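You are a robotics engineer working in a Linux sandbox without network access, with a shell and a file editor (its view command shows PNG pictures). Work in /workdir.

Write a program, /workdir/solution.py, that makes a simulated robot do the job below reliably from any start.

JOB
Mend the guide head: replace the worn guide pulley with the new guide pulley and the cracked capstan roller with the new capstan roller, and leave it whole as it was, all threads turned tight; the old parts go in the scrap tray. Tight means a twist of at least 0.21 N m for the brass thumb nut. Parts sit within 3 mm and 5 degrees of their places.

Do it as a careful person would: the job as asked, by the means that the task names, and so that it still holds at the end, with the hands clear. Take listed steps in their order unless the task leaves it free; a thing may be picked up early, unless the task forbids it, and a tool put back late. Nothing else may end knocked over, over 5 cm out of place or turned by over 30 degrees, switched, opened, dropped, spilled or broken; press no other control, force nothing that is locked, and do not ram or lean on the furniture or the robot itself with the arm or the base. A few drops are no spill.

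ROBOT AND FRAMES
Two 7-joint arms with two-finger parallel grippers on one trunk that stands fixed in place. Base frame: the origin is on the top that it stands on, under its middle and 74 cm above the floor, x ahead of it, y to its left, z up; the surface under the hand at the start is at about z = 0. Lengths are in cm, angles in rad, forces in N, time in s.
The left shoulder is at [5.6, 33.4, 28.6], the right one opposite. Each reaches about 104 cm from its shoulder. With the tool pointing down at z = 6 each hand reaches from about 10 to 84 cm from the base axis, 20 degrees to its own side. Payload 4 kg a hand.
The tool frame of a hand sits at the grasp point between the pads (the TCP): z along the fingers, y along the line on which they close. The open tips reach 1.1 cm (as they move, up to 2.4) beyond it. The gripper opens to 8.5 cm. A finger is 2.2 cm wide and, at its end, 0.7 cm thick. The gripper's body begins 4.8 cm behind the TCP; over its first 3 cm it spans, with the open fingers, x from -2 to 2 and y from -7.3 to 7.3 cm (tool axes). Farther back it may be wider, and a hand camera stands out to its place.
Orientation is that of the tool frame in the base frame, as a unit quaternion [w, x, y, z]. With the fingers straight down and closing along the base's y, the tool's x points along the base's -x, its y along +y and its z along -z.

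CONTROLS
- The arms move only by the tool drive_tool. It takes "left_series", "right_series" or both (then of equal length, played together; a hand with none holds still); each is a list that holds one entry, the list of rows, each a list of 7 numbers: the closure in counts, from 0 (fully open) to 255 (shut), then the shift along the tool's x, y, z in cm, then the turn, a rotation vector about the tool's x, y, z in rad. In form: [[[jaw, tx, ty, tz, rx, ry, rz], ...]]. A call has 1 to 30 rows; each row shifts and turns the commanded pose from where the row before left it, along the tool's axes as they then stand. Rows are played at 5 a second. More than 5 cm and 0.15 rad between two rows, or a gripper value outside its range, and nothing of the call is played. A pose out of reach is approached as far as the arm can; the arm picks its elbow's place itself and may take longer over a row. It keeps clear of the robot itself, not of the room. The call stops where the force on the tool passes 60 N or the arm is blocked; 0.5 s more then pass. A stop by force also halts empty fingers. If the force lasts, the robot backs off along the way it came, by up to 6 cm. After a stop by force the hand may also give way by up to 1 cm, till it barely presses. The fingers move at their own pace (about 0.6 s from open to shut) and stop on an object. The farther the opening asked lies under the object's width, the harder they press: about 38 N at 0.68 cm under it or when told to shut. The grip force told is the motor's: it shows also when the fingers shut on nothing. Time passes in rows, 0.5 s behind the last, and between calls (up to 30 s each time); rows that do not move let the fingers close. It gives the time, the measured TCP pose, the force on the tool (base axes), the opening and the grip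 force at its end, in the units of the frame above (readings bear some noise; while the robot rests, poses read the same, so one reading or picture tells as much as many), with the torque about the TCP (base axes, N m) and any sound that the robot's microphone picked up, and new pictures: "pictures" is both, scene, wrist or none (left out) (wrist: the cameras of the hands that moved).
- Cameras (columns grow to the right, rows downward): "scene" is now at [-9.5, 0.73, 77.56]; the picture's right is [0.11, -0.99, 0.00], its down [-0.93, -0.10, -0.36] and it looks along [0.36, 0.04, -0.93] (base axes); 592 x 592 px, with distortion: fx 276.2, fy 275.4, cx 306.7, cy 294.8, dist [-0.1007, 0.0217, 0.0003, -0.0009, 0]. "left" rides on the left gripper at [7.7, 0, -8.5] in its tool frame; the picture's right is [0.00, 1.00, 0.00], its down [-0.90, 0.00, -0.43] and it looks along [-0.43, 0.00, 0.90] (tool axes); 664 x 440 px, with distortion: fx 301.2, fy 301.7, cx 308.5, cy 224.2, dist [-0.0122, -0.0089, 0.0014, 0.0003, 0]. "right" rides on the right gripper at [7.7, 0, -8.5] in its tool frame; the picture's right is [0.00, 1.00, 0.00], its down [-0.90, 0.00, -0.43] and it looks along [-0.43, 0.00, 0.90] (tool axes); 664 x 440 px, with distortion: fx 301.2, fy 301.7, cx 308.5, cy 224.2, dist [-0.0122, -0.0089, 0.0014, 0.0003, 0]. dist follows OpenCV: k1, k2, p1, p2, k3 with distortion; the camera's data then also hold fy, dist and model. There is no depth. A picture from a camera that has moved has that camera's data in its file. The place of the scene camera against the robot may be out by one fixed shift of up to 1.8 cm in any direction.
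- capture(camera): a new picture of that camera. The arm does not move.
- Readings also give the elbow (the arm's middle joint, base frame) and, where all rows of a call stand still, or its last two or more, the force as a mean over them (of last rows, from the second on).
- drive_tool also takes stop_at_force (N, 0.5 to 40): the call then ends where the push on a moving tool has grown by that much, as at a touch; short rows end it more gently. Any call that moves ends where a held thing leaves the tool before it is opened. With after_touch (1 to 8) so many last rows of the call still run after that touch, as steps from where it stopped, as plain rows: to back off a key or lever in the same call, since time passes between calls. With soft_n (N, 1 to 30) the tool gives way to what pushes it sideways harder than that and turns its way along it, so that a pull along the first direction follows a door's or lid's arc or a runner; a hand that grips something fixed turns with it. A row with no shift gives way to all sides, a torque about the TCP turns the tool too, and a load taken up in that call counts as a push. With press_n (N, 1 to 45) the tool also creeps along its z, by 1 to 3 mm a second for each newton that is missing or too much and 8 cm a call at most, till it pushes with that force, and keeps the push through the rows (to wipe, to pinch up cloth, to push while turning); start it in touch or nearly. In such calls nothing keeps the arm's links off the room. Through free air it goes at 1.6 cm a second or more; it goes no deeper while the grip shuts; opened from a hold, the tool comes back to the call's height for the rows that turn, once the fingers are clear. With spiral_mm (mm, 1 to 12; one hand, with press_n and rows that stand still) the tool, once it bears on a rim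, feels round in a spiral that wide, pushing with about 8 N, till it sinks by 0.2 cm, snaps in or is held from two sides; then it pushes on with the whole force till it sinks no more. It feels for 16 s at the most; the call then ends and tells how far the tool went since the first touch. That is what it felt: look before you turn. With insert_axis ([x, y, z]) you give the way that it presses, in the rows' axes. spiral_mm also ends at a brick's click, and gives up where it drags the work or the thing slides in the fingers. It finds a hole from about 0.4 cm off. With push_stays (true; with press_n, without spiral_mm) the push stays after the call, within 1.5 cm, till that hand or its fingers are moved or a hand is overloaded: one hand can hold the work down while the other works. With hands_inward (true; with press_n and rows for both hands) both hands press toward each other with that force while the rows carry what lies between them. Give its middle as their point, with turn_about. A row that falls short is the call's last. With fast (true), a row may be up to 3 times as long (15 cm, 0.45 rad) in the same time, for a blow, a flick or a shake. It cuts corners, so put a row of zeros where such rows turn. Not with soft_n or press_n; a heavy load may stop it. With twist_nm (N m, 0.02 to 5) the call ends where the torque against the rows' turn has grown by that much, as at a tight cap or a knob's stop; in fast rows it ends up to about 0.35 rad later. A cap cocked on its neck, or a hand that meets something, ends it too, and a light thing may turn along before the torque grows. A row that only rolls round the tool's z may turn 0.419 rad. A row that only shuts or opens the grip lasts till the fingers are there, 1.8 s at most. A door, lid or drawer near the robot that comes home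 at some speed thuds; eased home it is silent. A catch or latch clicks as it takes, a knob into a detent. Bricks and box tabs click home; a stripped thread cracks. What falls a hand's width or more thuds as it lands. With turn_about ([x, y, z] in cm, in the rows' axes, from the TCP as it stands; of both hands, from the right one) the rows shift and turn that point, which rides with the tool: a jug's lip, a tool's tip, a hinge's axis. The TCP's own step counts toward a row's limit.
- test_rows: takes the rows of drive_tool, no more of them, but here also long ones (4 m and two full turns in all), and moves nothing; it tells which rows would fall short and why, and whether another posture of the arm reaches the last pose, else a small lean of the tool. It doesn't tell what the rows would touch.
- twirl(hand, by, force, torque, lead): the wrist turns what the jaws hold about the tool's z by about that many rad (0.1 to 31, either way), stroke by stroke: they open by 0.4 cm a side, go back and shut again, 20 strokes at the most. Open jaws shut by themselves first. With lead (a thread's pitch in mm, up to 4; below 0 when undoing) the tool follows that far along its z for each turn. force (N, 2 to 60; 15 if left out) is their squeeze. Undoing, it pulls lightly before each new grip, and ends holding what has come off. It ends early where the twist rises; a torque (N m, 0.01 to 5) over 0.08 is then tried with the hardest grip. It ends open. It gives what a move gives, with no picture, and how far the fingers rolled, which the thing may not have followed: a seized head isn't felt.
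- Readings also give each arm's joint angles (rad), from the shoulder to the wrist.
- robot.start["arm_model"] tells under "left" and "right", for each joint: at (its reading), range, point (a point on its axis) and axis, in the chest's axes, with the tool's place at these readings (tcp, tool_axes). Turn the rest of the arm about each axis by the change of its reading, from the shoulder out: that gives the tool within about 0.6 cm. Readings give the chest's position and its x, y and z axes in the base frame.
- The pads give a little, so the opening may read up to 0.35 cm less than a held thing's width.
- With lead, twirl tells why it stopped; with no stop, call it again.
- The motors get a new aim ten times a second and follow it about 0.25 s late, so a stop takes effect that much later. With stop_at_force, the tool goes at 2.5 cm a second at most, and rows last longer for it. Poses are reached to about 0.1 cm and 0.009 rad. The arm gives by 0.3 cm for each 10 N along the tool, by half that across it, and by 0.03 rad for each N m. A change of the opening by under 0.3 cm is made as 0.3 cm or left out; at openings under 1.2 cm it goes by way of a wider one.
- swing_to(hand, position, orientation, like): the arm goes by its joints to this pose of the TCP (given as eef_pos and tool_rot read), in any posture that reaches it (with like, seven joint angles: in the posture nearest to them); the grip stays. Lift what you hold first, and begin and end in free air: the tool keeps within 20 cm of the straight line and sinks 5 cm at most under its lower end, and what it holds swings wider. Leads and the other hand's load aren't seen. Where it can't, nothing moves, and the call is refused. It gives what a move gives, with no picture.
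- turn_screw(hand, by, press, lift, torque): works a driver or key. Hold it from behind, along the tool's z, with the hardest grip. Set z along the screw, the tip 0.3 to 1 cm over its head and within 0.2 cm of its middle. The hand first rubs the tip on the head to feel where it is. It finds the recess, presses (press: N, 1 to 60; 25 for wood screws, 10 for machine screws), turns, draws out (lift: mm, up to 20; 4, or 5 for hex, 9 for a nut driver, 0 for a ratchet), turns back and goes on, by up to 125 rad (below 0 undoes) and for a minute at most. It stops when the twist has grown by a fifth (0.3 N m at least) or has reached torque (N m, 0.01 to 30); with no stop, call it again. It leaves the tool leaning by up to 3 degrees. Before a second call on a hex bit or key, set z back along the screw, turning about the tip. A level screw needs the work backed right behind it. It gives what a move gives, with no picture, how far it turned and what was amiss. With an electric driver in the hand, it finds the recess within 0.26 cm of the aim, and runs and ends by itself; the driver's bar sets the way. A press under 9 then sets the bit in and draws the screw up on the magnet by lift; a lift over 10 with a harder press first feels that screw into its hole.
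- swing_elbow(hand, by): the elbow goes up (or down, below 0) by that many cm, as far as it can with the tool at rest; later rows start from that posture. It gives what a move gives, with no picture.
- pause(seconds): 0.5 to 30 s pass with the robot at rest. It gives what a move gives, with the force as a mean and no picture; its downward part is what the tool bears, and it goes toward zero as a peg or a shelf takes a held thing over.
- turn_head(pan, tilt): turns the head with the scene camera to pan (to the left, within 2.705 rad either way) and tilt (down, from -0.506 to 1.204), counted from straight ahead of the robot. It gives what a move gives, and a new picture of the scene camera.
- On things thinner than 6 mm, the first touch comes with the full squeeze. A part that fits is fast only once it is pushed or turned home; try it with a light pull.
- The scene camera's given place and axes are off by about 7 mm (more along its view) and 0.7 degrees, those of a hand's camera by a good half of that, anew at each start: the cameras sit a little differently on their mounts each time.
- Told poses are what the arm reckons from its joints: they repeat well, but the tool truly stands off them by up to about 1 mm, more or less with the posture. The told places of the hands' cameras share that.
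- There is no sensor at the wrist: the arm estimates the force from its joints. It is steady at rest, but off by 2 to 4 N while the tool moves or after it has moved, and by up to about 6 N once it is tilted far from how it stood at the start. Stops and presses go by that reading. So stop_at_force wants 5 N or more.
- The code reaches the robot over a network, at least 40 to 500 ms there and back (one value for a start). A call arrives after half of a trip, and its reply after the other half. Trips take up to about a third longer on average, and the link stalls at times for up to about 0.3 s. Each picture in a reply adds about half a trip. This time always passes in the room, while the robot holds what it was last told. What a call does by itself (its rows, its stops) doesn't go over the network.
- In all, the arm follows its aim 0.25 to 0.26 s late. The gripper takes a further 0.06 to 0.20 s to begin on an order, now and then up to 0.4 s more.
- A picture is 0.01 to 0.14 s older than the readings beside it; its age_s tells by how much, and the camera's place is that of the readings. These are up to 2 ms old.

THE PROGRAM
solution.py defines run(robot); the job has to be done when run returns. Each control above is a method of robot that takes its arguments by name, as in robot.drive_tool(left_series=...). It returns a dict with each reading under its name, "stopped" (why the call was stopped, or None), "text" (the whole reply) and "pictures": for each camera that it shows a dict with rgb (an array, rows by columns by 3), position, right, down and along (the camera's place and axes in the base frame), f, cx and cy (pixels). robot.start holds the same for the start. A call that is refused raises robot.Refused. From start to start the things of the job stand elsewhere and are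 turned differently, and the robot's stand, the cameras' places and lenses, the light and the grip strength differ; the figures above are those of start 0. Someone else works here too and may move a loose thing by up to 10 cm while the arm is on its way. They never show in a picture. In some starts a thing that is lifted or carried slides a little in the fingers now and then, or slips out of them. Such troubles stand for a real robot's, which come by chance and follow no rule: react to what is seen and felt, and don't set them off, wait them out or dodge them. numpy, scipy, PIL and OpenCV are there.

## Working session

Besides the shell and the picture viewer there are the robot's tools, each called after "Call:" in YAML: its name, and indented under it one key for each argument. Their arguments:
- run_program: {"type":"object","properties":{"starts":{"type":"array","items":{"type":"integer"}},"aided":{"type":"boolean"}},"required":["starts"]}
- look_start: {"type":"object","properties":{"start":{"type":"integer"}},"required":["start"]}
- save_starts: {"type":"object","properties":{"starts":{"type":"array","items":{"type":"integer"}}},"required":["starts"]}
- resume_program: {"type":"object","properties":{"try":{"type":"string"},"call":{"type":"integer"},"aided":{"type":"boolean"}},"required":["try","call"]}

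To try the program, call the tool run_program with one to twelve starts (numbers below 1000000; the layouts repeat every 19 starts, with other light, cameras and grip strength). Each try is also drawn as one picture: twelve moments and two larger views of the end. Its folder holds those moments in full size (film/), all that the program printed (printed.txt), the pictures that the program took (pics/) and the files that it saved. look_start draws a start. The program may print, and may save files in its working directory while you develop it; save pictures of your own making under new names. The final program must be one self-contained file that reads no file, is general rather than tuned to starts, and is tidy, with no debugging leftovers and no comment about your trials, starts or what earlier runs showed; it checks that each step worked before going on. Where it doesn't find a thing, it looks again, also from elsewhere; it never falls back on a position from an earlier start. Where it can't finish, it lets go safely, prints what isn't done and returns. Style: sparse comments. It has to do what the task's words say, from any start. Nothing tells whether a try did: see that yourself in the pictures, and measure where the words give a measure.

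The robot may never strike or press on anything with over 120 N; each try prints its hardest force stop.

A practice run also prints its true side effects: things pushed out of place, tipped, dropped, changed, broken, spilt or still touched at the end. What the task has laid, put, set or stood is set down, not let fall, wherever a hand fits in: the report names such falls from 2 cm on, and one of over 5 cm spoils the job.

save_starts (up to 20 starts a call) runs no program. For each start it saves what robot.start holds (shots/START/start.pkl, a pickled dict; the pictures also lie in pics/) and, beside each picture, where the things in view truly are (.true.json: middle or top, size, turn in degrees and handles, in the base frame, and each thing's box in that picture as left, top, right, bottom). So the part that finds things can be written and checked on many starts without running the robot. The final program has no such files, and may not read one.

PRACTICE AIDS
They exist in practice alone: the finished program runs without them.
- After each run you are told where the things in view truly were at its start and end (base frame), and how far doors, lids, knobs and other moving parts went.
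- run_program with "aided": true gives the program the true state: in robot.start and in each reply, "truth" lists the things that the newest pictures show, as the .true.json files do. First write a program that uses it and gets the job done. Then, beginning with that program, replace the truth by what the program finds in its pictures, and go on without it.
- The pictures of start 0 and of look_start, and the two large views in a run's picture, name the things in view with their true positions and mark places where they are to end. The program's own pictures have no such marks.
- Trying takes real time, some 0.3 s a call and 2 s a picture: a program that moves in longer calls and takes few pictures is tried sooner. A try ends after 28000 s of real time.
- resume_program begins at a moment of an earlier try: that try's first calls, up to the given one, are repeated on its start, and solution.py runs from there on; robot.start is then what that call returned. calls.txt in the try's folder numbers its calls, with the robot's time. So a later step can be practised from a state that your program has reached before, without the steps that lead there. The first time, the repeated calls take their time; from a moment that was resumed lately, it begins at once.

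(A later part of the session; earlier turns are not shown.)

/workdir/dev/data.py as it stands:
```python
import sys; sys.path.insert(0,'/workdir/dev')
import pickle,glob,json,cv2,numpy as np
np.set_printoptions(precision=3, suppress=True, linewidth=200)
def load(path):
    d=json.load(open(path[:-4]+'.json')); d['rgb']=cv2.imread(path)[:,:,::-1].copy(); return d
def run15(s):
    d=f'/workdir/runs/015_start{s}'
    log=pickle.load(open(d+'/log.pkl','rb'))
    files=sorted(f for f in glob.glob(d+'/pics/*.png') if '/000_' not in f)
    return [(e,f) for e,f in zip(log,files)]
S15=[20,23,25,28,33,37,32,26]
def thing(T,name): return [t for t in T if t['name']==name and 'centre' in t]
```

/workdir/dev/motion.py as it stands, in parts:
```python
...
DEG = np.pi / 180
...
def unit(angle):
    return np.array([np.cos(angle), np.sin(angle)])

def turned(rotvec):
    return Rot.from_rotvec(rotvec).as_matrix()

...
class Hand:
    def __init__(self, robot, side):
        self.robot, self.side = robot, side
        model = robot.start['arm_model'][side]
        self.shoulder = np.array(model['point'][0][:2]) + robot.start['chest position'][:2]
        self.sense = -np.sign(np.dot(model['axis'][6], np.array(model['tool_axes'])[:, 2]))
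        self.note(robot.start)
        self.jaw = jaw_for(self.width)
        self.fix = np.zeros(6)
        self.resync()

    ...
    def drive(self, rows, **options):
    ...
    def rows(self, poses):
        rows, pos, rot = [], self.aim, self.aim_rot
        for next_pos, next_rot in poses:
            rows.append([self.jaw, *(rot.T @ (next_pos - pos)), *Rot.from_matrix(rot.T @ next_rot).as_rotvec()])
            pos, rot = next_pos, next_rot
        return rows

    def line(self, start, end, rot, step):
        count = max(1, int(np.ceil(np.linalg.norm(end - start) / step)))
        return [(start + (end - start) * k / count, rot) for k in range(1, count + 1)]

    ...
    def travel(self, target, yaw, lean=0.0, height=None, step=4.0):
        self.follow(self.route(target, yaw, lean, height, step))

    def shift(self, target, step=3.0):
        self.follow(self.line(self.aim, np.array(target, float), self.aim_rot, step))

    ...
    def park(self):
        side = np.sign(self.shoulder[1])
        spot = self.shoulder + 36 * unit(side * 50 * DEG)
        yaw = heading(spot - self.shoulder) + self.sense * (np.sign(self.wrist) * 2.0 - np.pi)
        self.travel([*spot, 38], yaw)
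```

View /tmp/m.png

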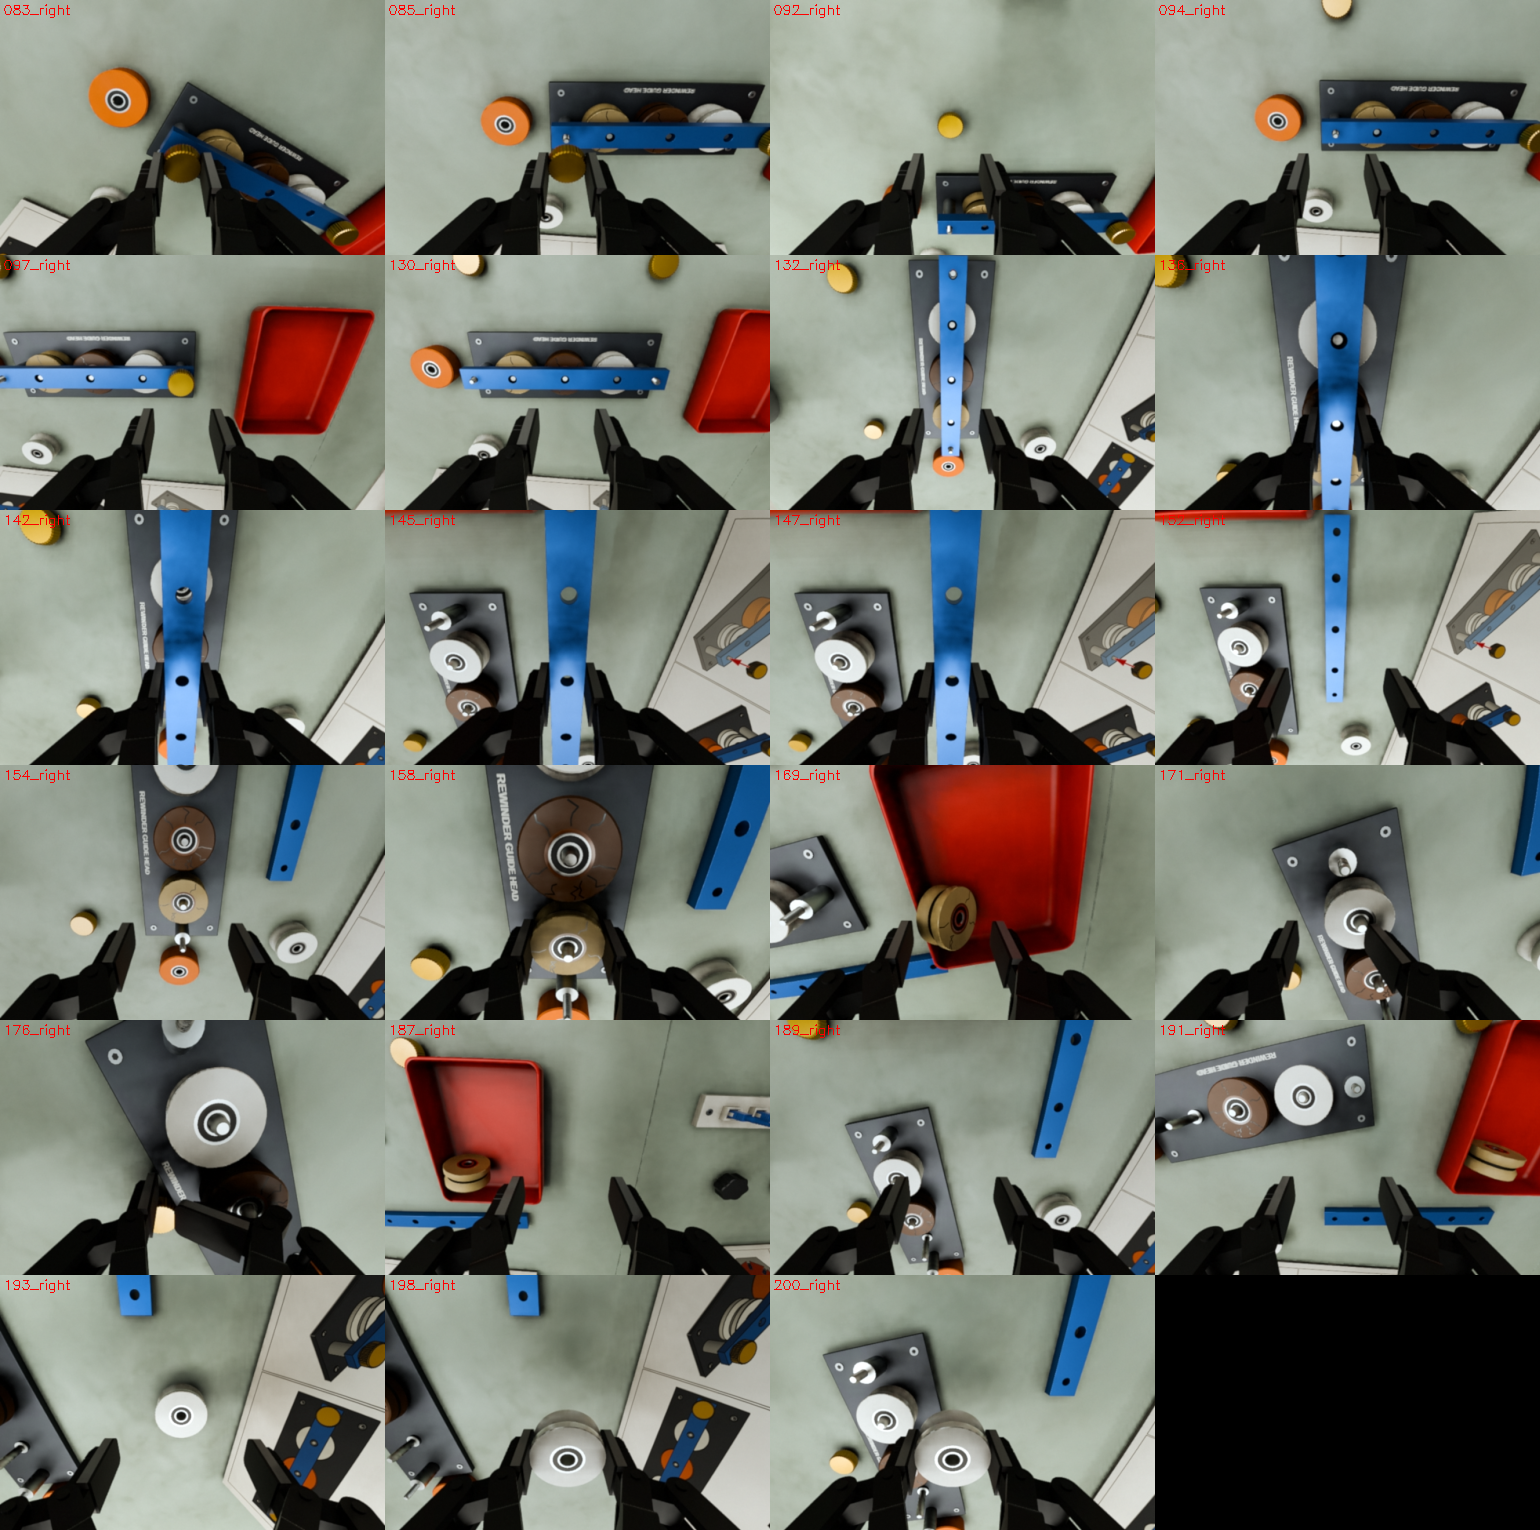

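```bash
cd /workdir; cat > solution.py <<'E'
import sys,pickle; sys.path.insert(0,'/workdir/dev')
from motion import *
np.set_printoptions(precision=2, suppress=True, linewidth=200)
def run(robot):
    A=Hand(robot,'right'); L=Hand(robot,'left')
    L.park(); rng=np.random.default_rng(int(A.pos[0]*100)); E=[]
    for k in range(18):
        t=np.array([[27,-18],[27,0],[27,22]][k//6])+rng.uniform(-2,2,2); e=[]
        mode=k%3
        A.travel([*(t+rng.uniform(-3,3,2)),17],-90*DEG)
        A.travel([t[0],t[1],15],-90*DEG); A.shift([t[0],t[1],13.5]); e.append(A.pos[:2]-t)
        for dz in (0.3,0.3,0.3,0.3):
            d=np.zeros(3); d[2]=-dz
            if mode: d[:2]=-e[-1]*(1 if mode==1 else 0.6)
            A.shift(A.aim+d,step=0.3); e.append(A.pos[:2]-t)
        A.drive(A.rows(A.line(A.aim,A.aim-[0,0,0.6],A.aim_rot,0.15)),stop_at_force=6); e.append(A.pos[:2]-t)
        E.append((mode,e))
    pickle.dump(E,open('land.pkl','wb'))
E
```

```text
(no output)
```

Call:
run_program:
  starts: [20,23]

```text
start 20: the program ran to its end; ended at 159 s after 145 calls; force stops 0; side effects: none; picture: runs/016_start20/film.png
truly, at the start (base frame, cm): guide pulley middle [30.5, 15.8, 2.3], turned -90.0 degrees; capstan roller middle [28.2, -24.4, 1.1], turned -176.0 degrees; guide pulley middle [16.7, -15.9, 1.1], turned 55.0 degrees; bridge bar middle [30.5, 10.0, 4.1], turned -90.0 degrees; brass thumb nut middle [30.5, 20.0, 5.3], turned -90.0 degrees; brass thumb nut middle [30.5, 0.0, 5.3], turned -90.0 degrees; worn guide pulley middle [30.5, 4.2, 2.3], turned -90.0 degrees; cracked capstan roller middle [30.5, 10.0, 2.3], turned -90.0 degrees; scrap tray top [31.0, 34.0, 0.4], turned -90.0 degrees; leaflet middle [60.5, 2.3, 13.3],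 turned -78.0 degrees; guide head plate middle [30.5, 10.0, 2.7], turned -90.0 degrees; clamp knob middle [34.0, 56.5, 1.0], turned 0.0 degrees; scrap tray middle [31.0, 34.0, 1.8], turned -90.0 degrees; unpolished connector middle [24.0, 52.1, 3.6], turned -90.0 degrees; unpolished connector middle [24.0, 55.3, 3.6], turned -90.0 degrees; unpolished connector middle [24.0, 58.5, 3.6], turned -90.0 degrees
truly, at the end (base frame, cm): guide pulley middle [30.5, 15.8, 2.3], turned -90.0 degrees; capstan roller middle [28.2, -24.4, 1.1], turned -176.0 degrees; guide pulley middle [16.7, -15.9, 1.1], turned 55.0 degrees; bridge bar middle [30.5, 10.0, 4.1], turned -90.0 degrees; brass thumb nut middle [30.5, 20.0, 5.3], turned -90.0 degrees; brass thumb nut middle [30.5, 0.0, 5.3], turned -90.0 degrees; worn guide pulley middle [30.5, 4.2, 2.3], turned -90.0 degrees; cracked capstan roller middle [30.5, 10.0, 2.3], turned -90.0 degrees; scrap tray top [31.0, 34.0, 0.4], turned -90.0 degrees; guide head plate middle [30.5, 10.0, 2.7], turned -90.0 degrees; scrap tray middle [31.0, 34.0, 1.8], turned -90.0 degrees; unpolished connector middle [24.0, 52.1, 3.6], turned -90.0 degrees; unpolished connector middle [24.0, 55.3, 3.6], turned -90.0 degrees; unpolished connector middle [24.0, 61.7, 3.6], turned -90.0 degrees; unpolished connector middle [24.0, 58.5, 3.6], turned -90.0 degrees; unpolished connector middle [24.0, 64.9, 3.6], turned -90.0 degrees

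start 23: the program ran to its end; ended at 206 s after 145 calls; force stops 0; side effects: none; picture: runs/016_start23/film.png
truly, at the start (base frame, cm): guide pulley middle [25.5, 20.8, 2.3], turned -90.0 degrees; capstan roller middle [27.7, -3.4, 1.1], turned 33.0 degrees; guide pulley middle [13.4, 6.1, 1.1], turned 121.0 degrees; bridge bar middle [25.5, 15.0, 4.1], turned -90.0 degrees; brass thumb nut middle [25.5, 25.0, 5.3], turned -90.0 degrees; brass thumb nut middle [25.5, 5.0, 5.3], turned -90.0 degrees; worn guide pulley middle [25.5, 9.2, 2.3], turned -90.0 degrees; cracked capstan roller middle [25.5, 15.0, 2.3], turned -90.0 degrees; scrap tray top [26.0, 39.0, 0.4], turned -90.0 degrees; guide head plate middle [25.5, 15.0, 2.7], turned -90.0 degrees; leaflet middle [55.0, 24.3, 13.3], turned -82.0 degrees; clamp knob middle [29.0, 61.5, 1.0], turned 0.0 degrees; scrap tray middle [26.0, 39.0, 1.8], turned -90.0 degrees; brass collar middle [29.0, 70.5, 0.6], turned 0.0 degrees; leaflet middle [51.9, 85.0, 13.3], turned -90.0 degrees; unpolished connector middle [19.0, 69.9, 3.6], turned -90.0 degrees
truly, at the end (base frame, cm): guide pulley middle [25.5, 20.8, 2.3], turned -90.0 degrees; capstan roller middle [27.7, -3.4, 1.1], turned 33.0 degrees; guide pulley middle [13.4, 6.1, 1.1], turned 121.0 degrees; bridge bar middle [25.5, 15.0, 4.1], turned -90.0 degrees; brass thumb nut middle [25.5, 25.0, 5.3], turned -90.0 degrees; brass thumb nut middle [25.5, 5.0, 5.3], turned -90.0 degrees; worn guide pulley middle [25.5, 9.2, 2.3], turned -90.0 degrees; cracked capstan roller middle [25.5, 15.0, 2.3], turned -90.0 degrees; scrap tray top [26.0, 39.0, 0.4], turned -90.0 degrees; guide head plate middle [25.5, 15.0, 2.7],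 turned -90.0 degrees; scrap tray middle [26.0, 39.0, 1.8], turned -90.0 degrees; leaflet middle [55.0, 24.3, 13.3], turned -82.0 degrees; clamp knob middle [29.0, 61.5, 1.0], turned 0.0 degrees; brass collar middle [29.0, 70.5, 0.6], turned 0.0 degrees; eight-way polishing jig middle [25.5, 85.0, 5.6], turned -90.0 degrees; leaflet middle [51.9, 85.0, 13.3], turned -90.0 degrees
```

```bash
cd /workdir; python3 - <<'E'
import pickle,glob,numpy as np
np.set_printoptions(precision=3,suppress=True,linewidth=200)
E=sum([pickle.load(open(f,'rb')) for f in glob.glob('runs/016*/land.pkl')],[])
for m in range(3):
    e=np.array([x for k,x in E if k==m]); n=np.linalg.norm(e,axis=2)
    print(m,'rms',np.sqrt((n**2).mean(0)),'max',n.max(0))
    print(np.round(e[:6].reshape(6,-1)*100).astype(int))
E
```

```text
0 rms [0.105 0.103 0.101 0.098 0.1   0.087] max [0.17  0.139 0.142 0.145 0.138 0.129]
[[ -4   3  -2   4  -2   3  -3   3  -1   3   0   3]
 [  0   8  -1   8  -4   8 -10   6  -2  10   0   8]
 [ -4   9   2  13  -7  11   1  12  -1  11   0  12]
 [ -2  17   2  14   3  14   1  14   1  13  -1  13]
 [ -1  17  -1  14   1  14  -3  11  -3  14  -1  12]
 [ -6  13  -4  13  -6  13  -4  14  -4  12  -5   8]]
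1 rms [0.1   0.051 0.063 0.053 0.055 0.041] max [0.162 0.098 0.122 0.079 0.109 0.084]
[[ -4   2  -4   2   8   0  -8   0   2   2   2   2]
 [ -8  12   6  -2  -3  -1   0  -3   3   3   8   3]
 [  2   6   0   5  -4   0  -2   5  -3  -6   1  -1]
 [  4  14  -9  -3   3  -1   3   0   4   1   2   0]
 [  1   9   1   0 -11   2   2   3   0  -7   3  -2]
 [ -4  16   0  -7  -4   5   4  -2   5   1   3  -3]]
2 rms [0.094 0.053 0.035 0.04  0.047 0.041] max [0.146 0.093 0.07  0.078 0.075 0.059]
[[-5 11 -3  0 -1  1 -1  0  4  2  5  2]
 [-6  4  0  6 -2  7 -1 -5  1  7  3  2]
 [-2 14  1  2  0 -1  1  3  1 -6 -3  1]
 [ 3  6  0  5 -2  4  0  8  0 -4  0 -3]
 [-2  8 -3  9  2  2  3  4 -2 -3 -2 -2]
 [ 3 11 -2  8 -1  2 -1  1  1  3  0 -6]]
```

```bash
cd /workdir; python3 - <<'E'
import cv2,numpy as np
items=[('006_start0/pics/083',311,280),('006_start0/pics/085',311,280),('004_start0/pics/060',311,280),('004_start0/pics/063',311,280),('013_start0/pics/190',311,280),('006_start0/pics/092',311,215),('015_start23/pics/025',297,245),('015_start23/pics/012',125,222),('015_start23/pics/012',475,222),('010_start0/pics/084',311,280)]
T=[cv2.resize(cv2.imread(f'runs/{f}_right.png')[y-50:y+50,x-50:x+50],None,fx=3,fy=3,interpolation=cv2.INTER_CUBIC) for f,x,y in items]
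cv2.imwrite('/tmp/m.png',np.vstack([np.hstack(T[:5]),np.hstack(T[5:])]))
E
```

```text
(no output)
```

View /tmp/m.png

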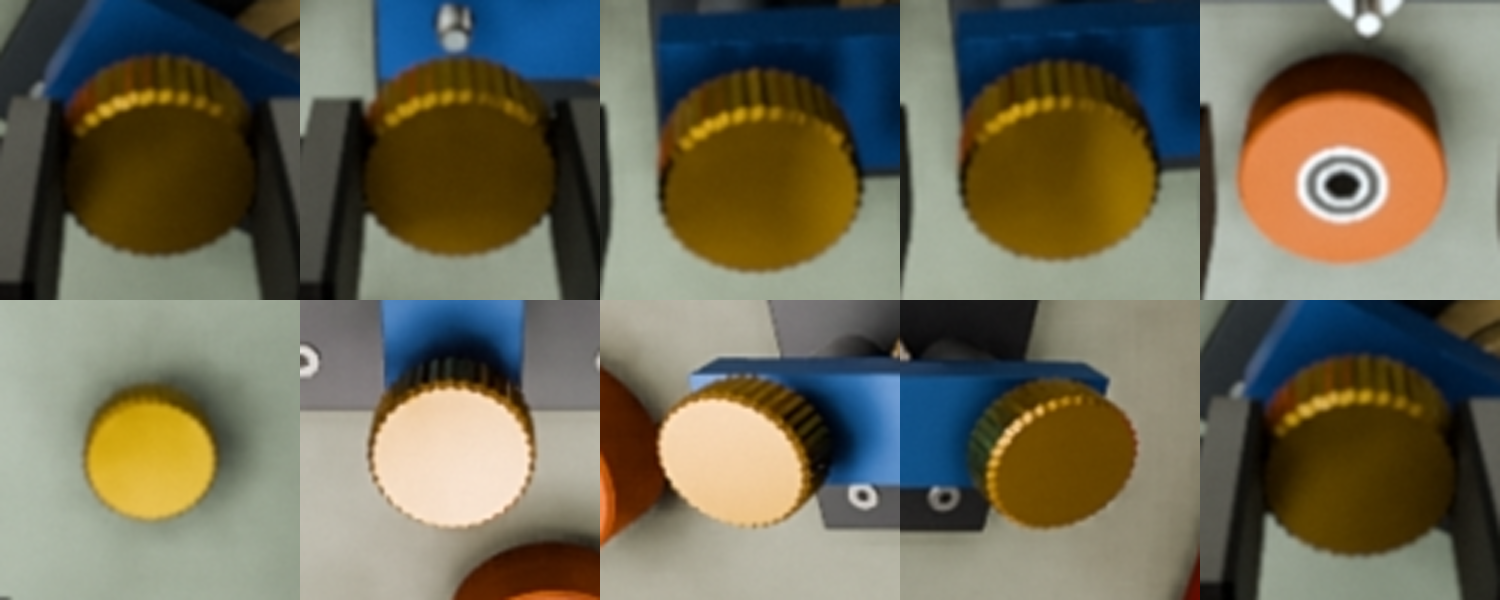

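```bash
cd /workdir; cat > dev/vision.py <<'E'
import cv2
import numpy as np
from scipy import ndimage
from scipy.optimize import least_squares
from motion import *

# Sizes in cm. A part's own frame has its origin in the middle of its foot.
SCREWS = np.array([[a * 10.5, b * 3.4, 0.85] for a in (-1, 1) for b in (-1, 1)])
SCREW_RINGS = (0.17, 0.41, 0.62), (0.2, 1, 0)
HUB_RINGS = (0.45, 0.6, 0.88, 1.08), (None, 1, 0, 1)
PIN_PITCH, STUD_PITCH = 5.8, 10.0


class View:
    """A picture with its camera; `fix` corrects the camera's told place and axes."""

    def __init__(self, picture, fix):
        rgb = np.asarray(picture['rgb'], np.float32)[..., :3]
        pixels = rgb[::6, ::6].reshape(-1, 3)
        pale = pixels[np.ptp(pixels, axis=1) < 0.3 * pixels.max(1)]
        ranked = pale[np.argsort(pale.sum(1))]
        self.rgb = rgb / np.median(ranked[len(ranked) // 3:], axis=0)
        u, _, vt = np.linalg.svd(np.array([picture['right'], picture['down'], picture['along']], float).T)
        self.told = np.array(picture['position'], float), u @ vt
        self.focal = np.array([picture['f'], picture.get('fy', picture['f'])])
        self.middle = np.array([picture['cx'], picture['cy']])
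        self.lens = np.array(picture.get('dist', np.zeros(5)), float)
        self.adjust(fix)

    def adjust(self, fix):
        self.eye = self.told[0] + self.told[1] @ fix[:3]
        self.axes = self.told[1] @ turned(fix[3:])
        return self

    def project(self, points):
        local = (np.asarray(points, float) - self.eye) @ self.axes
        depth = np.maximum(local[..., 2], 1e-3)
        x, y = local[..., 0] / depth, local[..., 1] / depth
        r = x * x + y * y
        k1, k2, p1, p2, k3 = self.lens
        gain = 1 + r * (k1 + r * (k2 + r * k3))
        pixels = np.stack([x * gain + 2 * p1 * x * y + p2 * (r + 2 * x * x),
                           y * gain + p1 * (r + 2 * y * y) + 2 * p2 * x * y], -1) * self.focal + self.middle
        pixels[r > 3] = -1e3
        return pixels

    def sees(self, points, margin=3):
        pixels = self.project(points)
        return np.all((pixels > margin) & (pixels < np.array(self.rgb.shape[1::-1]) - 1 - margin), -1)

    def sample(self, pixels):
        pixels = pixels.astype(np.float32)
        colours = cv2.remap(self.rgb, pixels[..., 0], pixels[..., 1], cv2.INTER_CUBIC, borderMode=cv2.BORDER_REPLICATE)
        return np.maximum(colours, 0)

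    def colours(self, points):
        return self.sample(self.project(points)[None])[0]

    def plan(self, centre, reach, height, cell):
        """The picture laid onto a level plane, and the points of its cells."""
        steps = np.arange(-round(reach / cell), round(reach / cell) + 1) * cell
        points = np.stack(np.broadcast_arrays(centre[0] + steps[:, None], centre[1] + steps, height), -1)
        return self.sample(self.project(points)), points


def grey(rgb):
    return rgb.mean(-1)


def warmth(rgb):
    return (rgb[..., 0] - rgb[..., 2]) / (rgb[..., 0] + rgb[..., 2] + 0.15)


def blueness(rgb):
    return -warmth(rgb)


def redness(rgb):
    return (rgb[..., 0] - rgb[..., 1]) / (rgb[..., 0] + rgb[..., 1] + 0.15)


def likeness(image, radii, levels, cell):
    """Correlation of every spot of a plan with a pattern of rings; a first level of None is left open."""
    steps = np.arange(-int(radii[-1] / cell), int(radii[-1] / cell) + 1) * cell
    r = np.hypot(steps[:, None], steps)
    mask = (r <= radii[-1]) & ((r >= radii[0]) | (levels[0] is not None))
    levels = [levels[1] if levels[0] is None else levels[0], *levels[1:]]
    pattern = sum((outer - inner) * np.clip((r - radius) / (1.5 * cell) + 0.5, 0, 1)
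                  for radius, inner, outer in zip(radii, levels, levels[1:]))
    pattern = (pattern - pattern[mask].mean()) / pattern[mask].std()
    weights = mask / mask.sum()
    image = image.astype(float)
    mean, square, product = (cv2.filter2D(a, -1, b) for a, b in
                             ((image, weights), (image * image, weights), (image, weights * pattern)))
    return product / np.sqrt(np.maximum(square - mean * mean, 0) + 0.03 ** 2)


def peaks(view, score, points, least, most=12):
    """Local maxima of a score, best first, placed between the cells."""
    cell = points[1, 0, 0] - points[0, 0, 0]
    tops = (score == ndimage.maximum_filter(score, max(3, int(1.5 / cell)))) & (score > least)
    tops[[0, -1]] = tops[:, [0, -1]] = False
    found = []
    for i, j in sorted(np.argwhere(tops), key=lambda at: -score[tuple(at)]):
        point = points[i, j].copy()
        for axis, (a, b, c) in enumerate((score[i - 1:i + 2, j], score[i, j - 1:j + 2])):
            point[axis] += cell * 0.5 * (a - c) / min(a - 2 * b + c, -1e-6)
        if view.sees(point, 8):
            found.append((point, float(score[i, j])))
    return found[:most]


def patches(mask, points, lengths, widths):
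    """Oblong patches of a mask within the given sizes, as (centre, heading of the long side)."""
    labels, count = ndimage.label(ndimage.binary_opening(mask))
    found = []
    for label in range(1, count + 1):
        centre, size, angle = cv2.minAreaRect(points[labels == label][:, :2].astype(np.float32))
        if lengths[0] < max(size) < lengths[1] and widths[0] < min(size) < widths[1]:
            found.append((np.array(centre), (angle + 90 * (size[1] > size[0])) * DEG))
    return found


def placed(pose, local):
    """Points of a level thing whose pose is (x, y, heading)."""
    return np.asarray(local, float) @ turned([0, 0, pose[2]]).T + [pose[0], pose[1], 0]


def find_screws(view, pose, reach):
    found = []
    for index, guess in enumerate(placed(pose, SCREWS)):
        image, points = view.plan(guess, reach + 0.6, guess[2], 0.04)
        for point, _ in peaks(view, likeness(grey(image), *SCREW_RINGS, 0.04), points, 0.8, 1):
            if np.linalg.norm(point - guess) < reach:
                found.append((view, index, view.project(point)))
    return found


def ring(radius, height, count=40, along=0.0):
    normals = np.array([[*unit(a), 0] for a in np.arange(count) * 2 * np.pi / count])
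    return radius * normals + [along, 0, height], normals


def rim(half, height, corner):
    sides = []
    for axis in (0, 1):
        across = half[1 - axis] - corner
        for sign in (-1, 1):
            normal = sign * np.eye(3)[axis]
            sides += [(half[axis] * normal + t * np.eye(3)[1 - axis] + [0, 0, height], normal)
                      for t in np.linspace(-across, across, max(5, int(across * 4)))]
    return tuple(np.array(a) for a in zip(*sides))


def silhouette(points, normals, eye, foot):
    """A top rim, dropped to the foot on the side that faces the eye."""
    points = points.copy()
    points[np.sum(normals * (eye - points), 1) > 0, 2] = foot
    return points, normals


# An outline lists (points, outward normals, sense): the tone rises (1), falls (-1) or just changes (0) outward.
def roller_outline(eye):
    return [(*ring(0.6, 2.2), -1), (*ring(0.88, 2.2), 1)]


def nut_outline(eye):
    return [(*silhouette(*ring(1.38, 1.42, 60), eye, 0.08), -1)]


def bar_outline(eye):
    holes = [(*ring(0.425, 1.0, 20, k * PIN_PITCH), 0) for k in (-1, 0, 1)]
    return [(*silhouette(*rim((11.4, 1.2), 1.0, 0.3), eye, 0.0), -1), *holes]


def tray_outline(eye):
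    return [(*silhouette(*rim((8.0, 6.0), 3.5, 1.5), eye, 0.0), -1)]


def trace_edges(view, origin, axes, outline, tone, reach):
    """For each point of an outline: the picture's normal, the edge found along it, and whether there is one."""
    groups = outline(axes.T @ (view.eye - origin))
    local, normals = (np.concatenate([group[k] for group in groups]) for k in (0, 1))
    sense = np.concatenate([np.full(len(group[0]), group[2]) for group in groups])
    seen = view.sees(origin + local @ axes.T)
    local, normals, sense = local[seen], normals[seen], sense[seen]
    if len(local) < 12:
        return None
    pixels, ahead, outside = (view.project(origin + (local + 0.02 * step) @ axes.T)
                              for step in (0, np.cross([0, 0, 1], normals), normals))
    along = (ahead - pixels) / np.linalg.norm(ahead - pixels, axis=1)[:, None]
    across = along[:, ::-1] * [1, -1]
    across *= np.sign(np.sum(across * (outside - pixels), 1))[:, None]
    offsets = np.arange(-reach - 1.5, reach + 1.6, 0.5)
    strip = pixels[:, None] + offsets[:, None] * across[:, None]
    colours = np.mean([view.sample(strip + k * along[:, None]) for k in (-1, 0, 1)], 0)
    tones = tone(colours)
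    slope = np.where(sense[:, None] == 0, np.abs(colours[:, 4:] - colours[:, :-4]).mean(-1),
                     sense[:, None] * (tones[:, 4:] - tones[:, :-4]))
    offsets = offsets[2:-2]
    best = 1 + np.argmax((slope * np.exp(-0.5 * (offsets / reach) ** 2))[:, 1:-1], 1)
    a, b, c = (slope[np.arange(len(best)), best + k] for k in (-1, 0, 1))
    shift = offsets[best] + 0.5 * np.clip(0.5 * (a - c) / np.minimum(a - 2 * b + c, -1e-6), -1, 1)
    return local, across, pixels + shift[:, None] * across, b > 0.05


def fit_outline(view, origin, axes, outline, tone, spread, frame=np.eye(3), reaches=(6, 3, 2)):
    """Moves a pose till its outline lies on the picture's edges. `spread` is the leeway of the three
    shifts and three turns in `frame`. Gives the pose and the share of the outline that agrees."""
    spread = np.array(spread, float)
    free = spread > 0

    def pose(values):
        change = np.zeros(6)
        change[free] = values * spread[free]
        return origin + frame @ change[:3], turned(frame @ change[3:]) @ axes

    def misses(values):
        where, how = pose(values)
        return np.sum((view.project(where + local @ how.T) - edges) * across, 1)

    values = np.zeros(free.sum())
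    for reach in reaches:
        traced = trace_edges(view, *pose(values), outline, tone, reach)
        if traced is None:
            return origin, axes, 0.0
        local, across, edges, strong = traced
        values = least_squares(lambda v: np.append(misses(v)[strong], 0.5 * v), values,
                               loss='soft_l1' if reach > 3 else 'cauchy', f_scale=0.6).x
    return *pose(values), float(np.mean(strong & (np.abs(misses(values)) < 1.0)))
E
cat > /tmp/b.py <<'E'
import sys; sys.path.insert(0,'/workdir/dev')
from data import *
import vision; from vision import *
import time
def calib(obs,pose):
    def res(x):
        W=placed(x[6:],SCREWS)
        return np.concatenate([v.adjust(x[:6]).project(W[i])-px for v,i,px in obs]+[0.3*x[:3]/0.5,0.3*x[3:6]/0.008])
    x=least_squares(res,np.r_[np.zeros(6),pose],loss='cauchy',f_scale=0.5,x_scale=[1,1,1,.03,.03,.03,1,1,.1]).x
    return x[:6],x[6:]
FIX={}
for s in S15:
    L=run15(s); P=np.array(thing(L[0][0][1],'bridge bar')[0]['centre'][:2]+[np.pi/2]); obs=[]
    for e,f in L:
        if e[0]=='cal': obs+=find_screws(View(load(f),np.zeros(6)),P,1.3)
    fix,pose=calib(obs,P); FIX[s]=(fix,pose)
    print(s,len(obs),fix[:3],fix[3:]/DEG,pose-P)
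    # bar height
    out=[];nut=[]
    for e,f in L:
        if e[0]=='cal':
            v=View(load(f),fix)
            o,A,q=fit_outline(v,placed(pose,[0,0,3.6]),turned([0,0,pose[2]]),bar_outline,blueness,[.5,.5,.5,0,0,.05]); out.append([*(o-placed(pose,[0,0,3.6])),q])
            for k in (-1,1):
                c=placed(pose,[10*k,0,4.6])
                if v.sees(c,40):
                    o,A,q=fit_outline(v,c,np.eye(3),nut_outline,warmth,[.5,.5,0,0,0,0]); nut.append([*(o-c)[:2],q])
    print('  bar',np.median(out,0),np.std(out,0)); print('  nut',np.median(nut,0),np.std(nut,0))
pickle.dump(FIX,open('/tmp/fix.pkl','wb'))
E
time python3 /tmp/b.py
```

```text
20 32 [ 0.272  0.042 -0.727] [ 0.118 -0.125  0.107] [-0.018 -0.059 -0.   ]
  bar [-0.006 -0.021 -0.077  0.722] [0.056 0.03  0.133 0.077]
  nut [-0.003 -0.032  0.467] [0.083 0.175 0.169]
23 31 [0.391 0.112 0.61 ] [ 0.119  0.382 -0.029] [-0.036 -0.088 -0.   ]
  bar [ 0.012 -0.005 -0.052  0.741] [0.048 0.039 0.16  0.057]
  nut [-0.004 -0.051  0.542] [0.08  0.176 0.143]
25 33 [ 0.546 -0.071  0.234] [ 0.326 -0.128 -0.04 ] [-0.01  -0.074 -0.001]
  bar [ 0.014 -0.007 -0.058  0.723] [0.052 0.035 0.114 0.096]
  nut [ 0.019 -0.032  0.45 ] [0.076 0.166 0.157]
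28 32 [ 0.053 -0.079 -0.07 ] [-0.143 -0.094  0.135] [-0.082 -0.057 -0.   ]
  bar [-0.012 -0.006 -0.053  0.741] [0.041 0.023 0.13  0.067]
  nut [-0.003 -0.013  0.5  ] [0.066 0.174 0.177]
33 32 [-0.112  0.346  0.173] [-0.401  0.046 -0.096] [0.065 0.006 0.   ]
  bar [ 0.003 -0.004 -0.023  0.715] [0.044 0.051 0.163 0.07 ]
  nut [ 0.008 -0.041  0.525] [0.067 0.173 0.128]
37 34 [-0.443  0.038  0.063] [0.344 0.059 0.307] [ 0.032  0.083 -0.001]
  bar [ 0.009 -0.015  0.031  0.738] [0.028 0.029 0.091 0.062]
  nut [ 0.025 -0.048  0.467] [0.079 0.167 0.163]
32 31 [-0.362  0.135  0.479] [-0.127  0.341  0.697] [ 0.016 -0.122 -0.   ]
  bar [0.003 0.011 0.007 0.69 ] [0.036 0.034 0.144 0.07 ]
  nut [0.016 0.003 0.5  ] [0.068 0.171 0.143]
26 31 [0.249 0.21  0.117] [-0.002 -0.049  0.104] [0.008 0.098 0.001]
  bar [-0.016  0.001  0.018  0.741] [0.037 0.04  0.146 0.072]
  nut [ 0.005 -0.066  0.567] [0.065 0.177 0.178]
real	0m5.923s
user	0m5.848s
sys	0m0.104s
```

```bash
cd /workdir; cat >> dev/data.py <<'E'
def overlay(v,o,A,outline,tone,half=45,scale=4,centre=None,reach=3):
    import vision
    local,across,edges,strong=vision.trace_edges(v,o,A,outline,tone,reach)
    px=v.project(o+local@A.T); c=np.round(px.mean(0) if centre is None else centre).astype(int)
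    M=np.array([[scale,0,-(c[0]-half)*scale],[0,scale,-(c[1]-half)*scale]],float)
    im=cv2.warpAffine(np.clip(v.rgb*170,0,255).astype(np.uint8),M,(2*half*scale,2*half*scale),flags=cv2.INTER_CUBIC)[:,:,::-1].copy()
    for p,e,s in zip(px,edges,strong):
        cv2.circle(im,tuple(np.round(M@[*p,1]).astype(int)),1,(0,255,0),-1)
        if s: cv2.circle(im,tuple(np.round(M@[*e,1]).astype(int)),1,(255,0,255),-1)
    return im
def sheet(T,cols,path='/tmp/m.png'):
    T=list(T)
    while len(T)%cols: T.append(np.zeros_like(T[0]))
    cv2.imwrite(path,np.vstack([np.hstack(T[i:i+cols]) for i in range(0,len(T),cols)]))
E
cat > /tmp/c.py <<'E'
import sys; sys.path.insert(0,'/workdir/dev')
from data import *
from vision import *
FIX=pickle.load(open('/tmp/fix.pkl','rb')); s=23; fix,pose=FIX[s]; T=[]
for e,f in run15(s):
    if e[0]=='cal':
        v=View(load(f),fix)
        for k in (-1,1):
            c=placed(pose,[10*k,0,4.6])
            if v.sees(c,40): T.append(overlay(v,c,np.eye(3),nut_outline,warmth,38,4))
sheet(T[:10],5)
E
python3 /tmp/c.py
```

```text
(no output)
```

View /tmp/m.png

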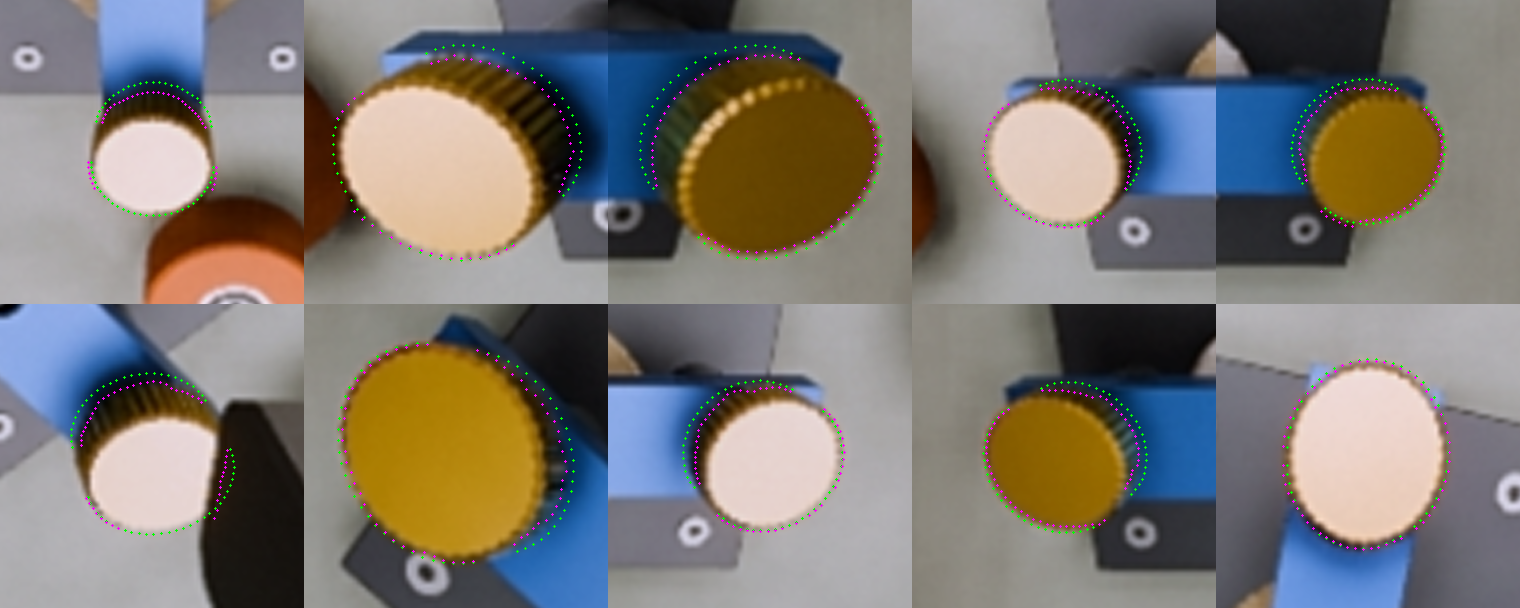

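```bash
cd /workdir; python3 - <<'E'
import re
s=open('dev/vision.py').read()
s=s.replace('''def blueness(rgb):''','''def brassiness(rgb):
    return warmth(rgb) + np.clip(rgb[..., 0] - 1.1, 0, 0.4)


def blueness(rgb):''')
s=s.replace("b * 3.4, 0.85]","b * 3.4, 0.88]")
open('dev/vision.py','w').write(s)
E
python3 /tmp/b.py >/dev/null
cat > /tmp/c.py <<'E'
import sys; sys.path.insert(0,'/workdir/dev')
from data import *
from vision import *
FIX=pickle.load(open('/tmp/fix.pkl','rb'))
V=[]
for s in S15:
    fix,pose=FIX[s]
    for e,f in run15(s):
        if e[0]=='cal': V.append((View(load(f),fix),pose))
def lsq(name,make,p0,tone,places):
    p=np.array(p0,float)
    for it in range(3):
        D=[]
        for v,pose in V:
            for loc in places:
                c=placed(pose,loc); A=turned([0,0,pose[2]])
                if not v.sees(c,40): continue
                eye=A.T@(v.eye-c); g=make(p)(eye); loc0=np.concatenate([x[0] for x in g]); seen=v.sees(c+loc0@A.T)
                t=trace_edges(v,c,A,make(p),tone,3 if it==0 else 2)
                if t: D.append((v,c,A,eye,seen,t))
        def res(p):
            out=[]
            for v,c,A,eye,seen,(local,across,edges,strong) in D:
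                l=np.concatenate([x[0] for x in make(p)(eye)])[seen]
                out.append(np.sum((v.project(c+l@A.T)-edges)*across,1)[strong])
            return np.concatenate(out)
        r=least_squares(res,p,loss='cauchy',f_scale=0.5); p=r.x
    print(name,p,'med',np.median(abs(r.fun)))
lsq('nut',lambda p:(lambda eye:[(*silhouette(*ring(p[0],p[1],60),eye,p[2]),-1)]),[1.38,1.42,0.45],brassiness,[[10,0,4.6],[-10,0,4.6]])
lsq('bar',lambda p:(lambda eye:[(*silhouette(*rim((11.4,p[0]),p[1],0.3),eye,p[2]),-1)]),[1.2,1.0,0],blueness,[[0,0,3.6]])
lsq('holes',lambda p:(lambda eye:[(*ring(p[0],p[1],20,k*p[2]),0) for k in (-1,0,1)]),[0.425,1.0,5.8],blueness,[[0,0,3.6]])
# rollers on the table
rows=[]
for s in S15:
    fix,pose=FIX[s]
    for e,f in run15(s):
        if e[0] in('over','around','grip','held') and e[1]=='right':
            v=View(load(f),fix); c=min([t for t in e[5] if t['name'] in('capstan roller','guide pulley')],key=lambda t:np.linalg.norm(np.array(t['centre'][:2])-e[2][:2]))
            o=np.array(c['centre'])-[0,0,1.1]
            o1,A,q=fit_outline(v,o,np.eye(3),roller_outline,grey,[.3,.3,0,0,0,0],reaches=(3,2,2))
            o2,A,q2=fit_outline(v,o1,np.eye(3),roller_outline,grey,[.3,.3,.3,.1,.1,0],reaches=(2,2))
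            rows.append((e[0],e[2][2],c['name'][0],o1-o,q,o2-o1,A[:2,2]/DEG,e[3].T@(o1-e[2])))
            if s in(23,28): print(s,e[0],round(e[2][2],1),c['name'][0],o1-o,round(q,2),o2-o1,A[:2,2]/DEG,e[3].T@(o2-e[2]))
E
time python3 /tmp/c.py
```

```text
nut [1.298 1.407 0.33 ] med 0.3999839388264227
bar [1.238 0.981 0.237] med 0.5356007635294056
holes [0.383 1.101 5.732] med 0.5961164859280739
23 over 20.0 c [ 0.014 -0.075  0.   ] 1.0 [-0.16  -0.001  0.728] [-1.196  0.347] [ 0.263 -0.135 19.301]
23 over 8.9 c [ 0.037 -0.069  0.   ] 1.0 [-0.266  0.017  0.579] [-0.362  0.004] [ 0.236 -0.089  8.361]
23 over 9.0 c [ 0.03  -0.065  0.   ] 1.0 [-0.265  0.015  0.591] [-0.455  0.049] [ 0.252 -0.103  8.389]
23 around 2.3 c [ 0.027 -0.067  0.   ] 0.76 [-0.335  0.034  0.366] [ 0.332 -0.03 ] [ 0.311 -0.045  1.973]
23 grip 2.3 c [ 0.016 -0.038  0.   ] 0.66 [-0.315  0.024  0.356] [0.251 0.021] [ 0.302 -0.026  1.983]
23 held 5.0 c [ 0.01  -0.117  0.   ] 0.7 [-0.311  0.023  0.345] [0.277 0.039] [ 0.335 -0.046  2.014]
23 held 11.0 c [-0.025 -0.11   0.   ] 0.65 [-0.339  0.027  0.382] [0.275 0.033] [ 0.338 -0.014  1.987]
23 held 10.9 c [ 0.015 -0.019  0.   ] 0.69 [-0.318  0.035  0.359] [ 0.217 -0.259] [ 0.307 -0.063  1.95 ]
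23 held 11.0 c [-0.073 -0.048  0.   ] 0.82 [-0.274  0.026  0.304] [ 0.189 -0.231] [ 0.342 -0.026  1.985]
23 held 5.9 c [-0.021 -0.056  0.   ] 0.76 [-0.31   0.034  0.349] [ 0.207 -0.235] [ 0.275 -0.035  1.971]
23 over 20.1 g [-0.062 -0.084  0.   ] 1.0 [-0.143  0.009  0.754] [-1.692  0.11 ] [ 0.198 -0.098 19.308]
23 over 9.0 g [-0.022 -0.103  0.   ] 1.0 [-0.24   0.011  0.58 ] [-0.749  0.1  ] [ 0.252 -0.135  8.462]
23 over 9.1 g [-0.027 -0.105  0.   ] 1.0 [-0.223  0.011  0.56 ] [-0.941  0.172] [ 0.259 -0.136  8.522]
23 around 2.5 g [-0.014 -0.086  0.   ] 0.74 [-0.333  0.042  0.375] [ 0.277 -0.042] [ 0.384 -0.11   2.108]
23 grip 2.5 g [-0.015 -0.097  0.   ] 0.76 [-0.332  0.036  0.37 ] [ 0.35  -0.017] [ 0.384 -0.026  2.093]
23 held 5.1 g [-0.014 -0.117  0.   ] 0.78 [-0.333  0.035  0.37 ] [0.398 0.004] [ 0.404 -0.072  2.093]
23 held 11.1 g [-0.018 -0.106  0.   ] 0.75 [-0.343  0.036  0.379] [0.426 0.001] [ 0.398 -0.026  2.084]
23 held 11.0 g [ 0.007 -0.109  0.   ] 0.7 [-0.354  0.004  0.397] [0.396 0.019] [ 0.395 -0.071  2.046]
23 held 11.1 g [-0.009 -0.106  0.   ] 0.79 [-0.324  0.033  0.361] [ 0.362 -0.007] [ 0.37  -0.053  2.141]
23 held 6.0 g [ 0.034 -0.024  0.   ] 0.66 [-0.371  0.002  0.418] [0.4   0.025] [ 0.405 -0.078  2.085]
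28 over 20.0 c [-0.022 -0.005  0.   ] 1.0 [-0.159  0.001  0.7  ] [-1.276 -0.084] [ 0.15  -0.051 19.3  ]
28 over 9.0 c [-0.059 -0.042  0.   ] 1.0 [-0.218  0.005  0.559] [-1.432 -0.088] [ 0.196 -0.017  8.441]
28 over 9.0 c [-0.055 -0.046  0.   ] 1.0 [-0.255  0.005  0.592] [-0.934 -0.058] [ 0.22  -0.011  8.408]
28 around 2.4 c [-0.073 -0.072  0.   ] 0.69 [-0.33   0.011  0.383] [ 0.11  -0.139] [ 0.343 -0.047  1.977]
28 grip 2.4 c [-0.174 -0.095  0.   ] 0.72 [-0.309  0.004  0.367] [-0.034 -0.081] [ 0.323 -0.071  2.033]
28 held 5.0 c [-0.153 -0.142  0.   ] 0.9 [-0.27   0.005  0.318] [-0.098 -0.027] [ 0.363 -0.087  2.082]
28 held 11.0 c [-0.169 -0.118  0.   ] 0.78 [-0.266  0.007  0.322] [-0.114 -0.019] [ 0.335 -0.051  2.078]
28 held 11.0 c [-0.17  -0.067  0.   ] 0.79 [-0.299  0.002  0.35 ] [ 0.009 -0.003] [ 0.349 -0.085  2.03 ]
28 held 11.0 c [-0.159 -0.102  0.   ] 0.82 [-0.268  0.003  0.317] [-0.009  0.076] [ 0.347 -0.103  2.102]
28 held 6.0 c [-0.178 -0.081  0.   ] 0.66 [-0.298  0.006  0.358] [-0.033  0.029] [ 0.326 -0.069  2.012]
28 over 20.0 g [-0.09   0.011  0.   ] 1.0 [-0.163 -0.016  0.767] [-1.605  0.453] [ 0.225 -0.065 19.213]
28 over 9.0 g [-0.114 -0.035  0.   ] 1.0 [-0.228  0.004  0.537] [-0.93  -0.108] [ 0.365 -0.031  8.434]
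28 over 9.0 g [-0.118 -0.037  0.   ] 1.0 [-0.238 -0.008  0.553] [-0.874  0.224] [ 0.38  -0.056  8.428]
28 around 2.4 g [-0.151 -0.064  0.   ] 0.79 [-0.295  0.017  0.353] [-0.034 -0.151] [ 0.452 -0.087  2.018]
28 grip 2.4 g [-0.135 -0.041  0.   ] 0.81 [-0.323  0.019  0.366] [ 0.18  -0.099] [ 0.453 -0.062  2.005]
28 held 5.0 g [-0.124 -0.024  0.   ] 0.76 [-0.294  0.008  0.347] [ 0.075 -0.07 ] [ 0.443 -0.045  2.004]
28 held 11.0 g [-0.125 -0.025  0.   ] 0.61 [-0.32   0.01   0.377] [ 0.211 -0.056] [ 0.431 -0.055  2.014]
28 held 11.0 g [-0.062 -0.112  0.   ] 0.61 [-0.346  0.021  0.408] [ 0.164 -0.134] [ 0.415 -0.06   1.943]
28 held 11.0 g [-0.148 -0.092  0.   ] 0.91 [-0.285  0.01   0.321] [ 0.196 -0.173] [ 0.469 -0.102  2.01 ]
28 held 6.0 g [-0.114 -0.069  0.   ] 0.84 [-0.302 -0.001  0.346] [ 0.162 -0.032] [ 0.413 -0.05   1.934]
real	0m11.499s
user	0m11.309s
sys	0m0.308s
```

```bash
cd /workdir; python3 - <<'E'
s=open('dev/vision.py').read()
s=s.replace('''    slope = np.where(sense[:, None] == 0, np.abs(colours[:, 4:] - colours[:, :-4]).mean(-1),
                     sense[:, None] * (tones[:, 4:] - tones[:, :-4]))
''','''    right_way = np.clip(sense[:, None] * (tones[:, 4:] - tones[:, :-4]) / 0.04, 0, 1)
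    slope = np.abs(colours[:, 4:] - colours[:, :-4]).mean(-1) * np.where(sense[:, None] == 0, 1, right_way)
''')
s=s.replace("b > 0.05","b > 0.04")
open('dev/vision.py','w').write(s)
s=open('/tmp/c.py').read()
s=s[:s.index('# rollers on')]+'''
def lsq2(kind,zs):
    V=[]
    for s in S15:
        fix,pose=FIX[s]
        for e,f in run15(s):
            if e[0] in('over','around') and e[1]=='right':
                v=View(load(f),fix); c=min([t for t in e[5] if t['name'] in('capstan roller','guide pulley')],key=lambda t:np.linalg.norm(np.array(t['centre'][:2])-e[2][:2]))
                if c['name'][0]!=kind or not zs[0]<e[2][2]<zs[1]: continue
                o=np.array(c['centre'])-[0,0,1.1]
                o1,A,q=fit_outline(v,o,np.eye(3),roller_outline,grey,[.3,.3,0,0,0,0],reaches=(3,2,2))
                local,across,edges,strong=trace_edges(v,o1,A,roller_outline,grey,2)
                d=np.sum((edges-v.project(o1+local))*across,1); sc=np.sum((v.project(o1+local*[1.01,1.01,1])-v.project(o1+local))*across,1)
                k=1+0.01*d/sc; r=np.linalg.norm(local[:,:2],axis=1)*k
                V.append([np.median(r[:40]),np.median(r[40:])])
    V=np.array(V); print(kind,zs,len(V),V.mean(0),V.std(0),'mid',V.mean(1).mean(),V.mean(1).std())
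for k in 'cg':
    for zs in ((0,4),(6,12),(15,25)): lsq2(k,zs)
'''
open('/tmp/c.py','w').write(s)
E
python3 /tmp/c.py
```

```text
nut [1.293 1.44  0.29 ] med 0.39626436134849574
bar [ 1.2    0.936 -0.   ] med 0.2175367039653351
holes [0.383 1.1   5.732] med 0.5962862467068681
c (0, 4) 3 [0.612 0.916] [0.011 0.011] mid 0.7641317299521312 0.011276061172887066
c (6, 12) 6 [0.626 0.895] [0.011 0.043] mid 0.7606743299730168 0.026448614803544417
c (15, 25) 3 [0.655 0.892] [0.002 0.001] mid 0.773378197474249 0.0016912067009907871
g (0, 4) 6 [0.622 0.921] [0.002 0.002] mid 0.7715399215469758 0.0013632019161920693
g (6, 12) 12 [0.632 0.914] [0.003 0.003] mid 0.7729591731207033 0.0009370872624118407
g (15, 25) 6 [0.655 0.895] [0.003 0.003] mid 0.7751920900523853 0.001633465141982246
```

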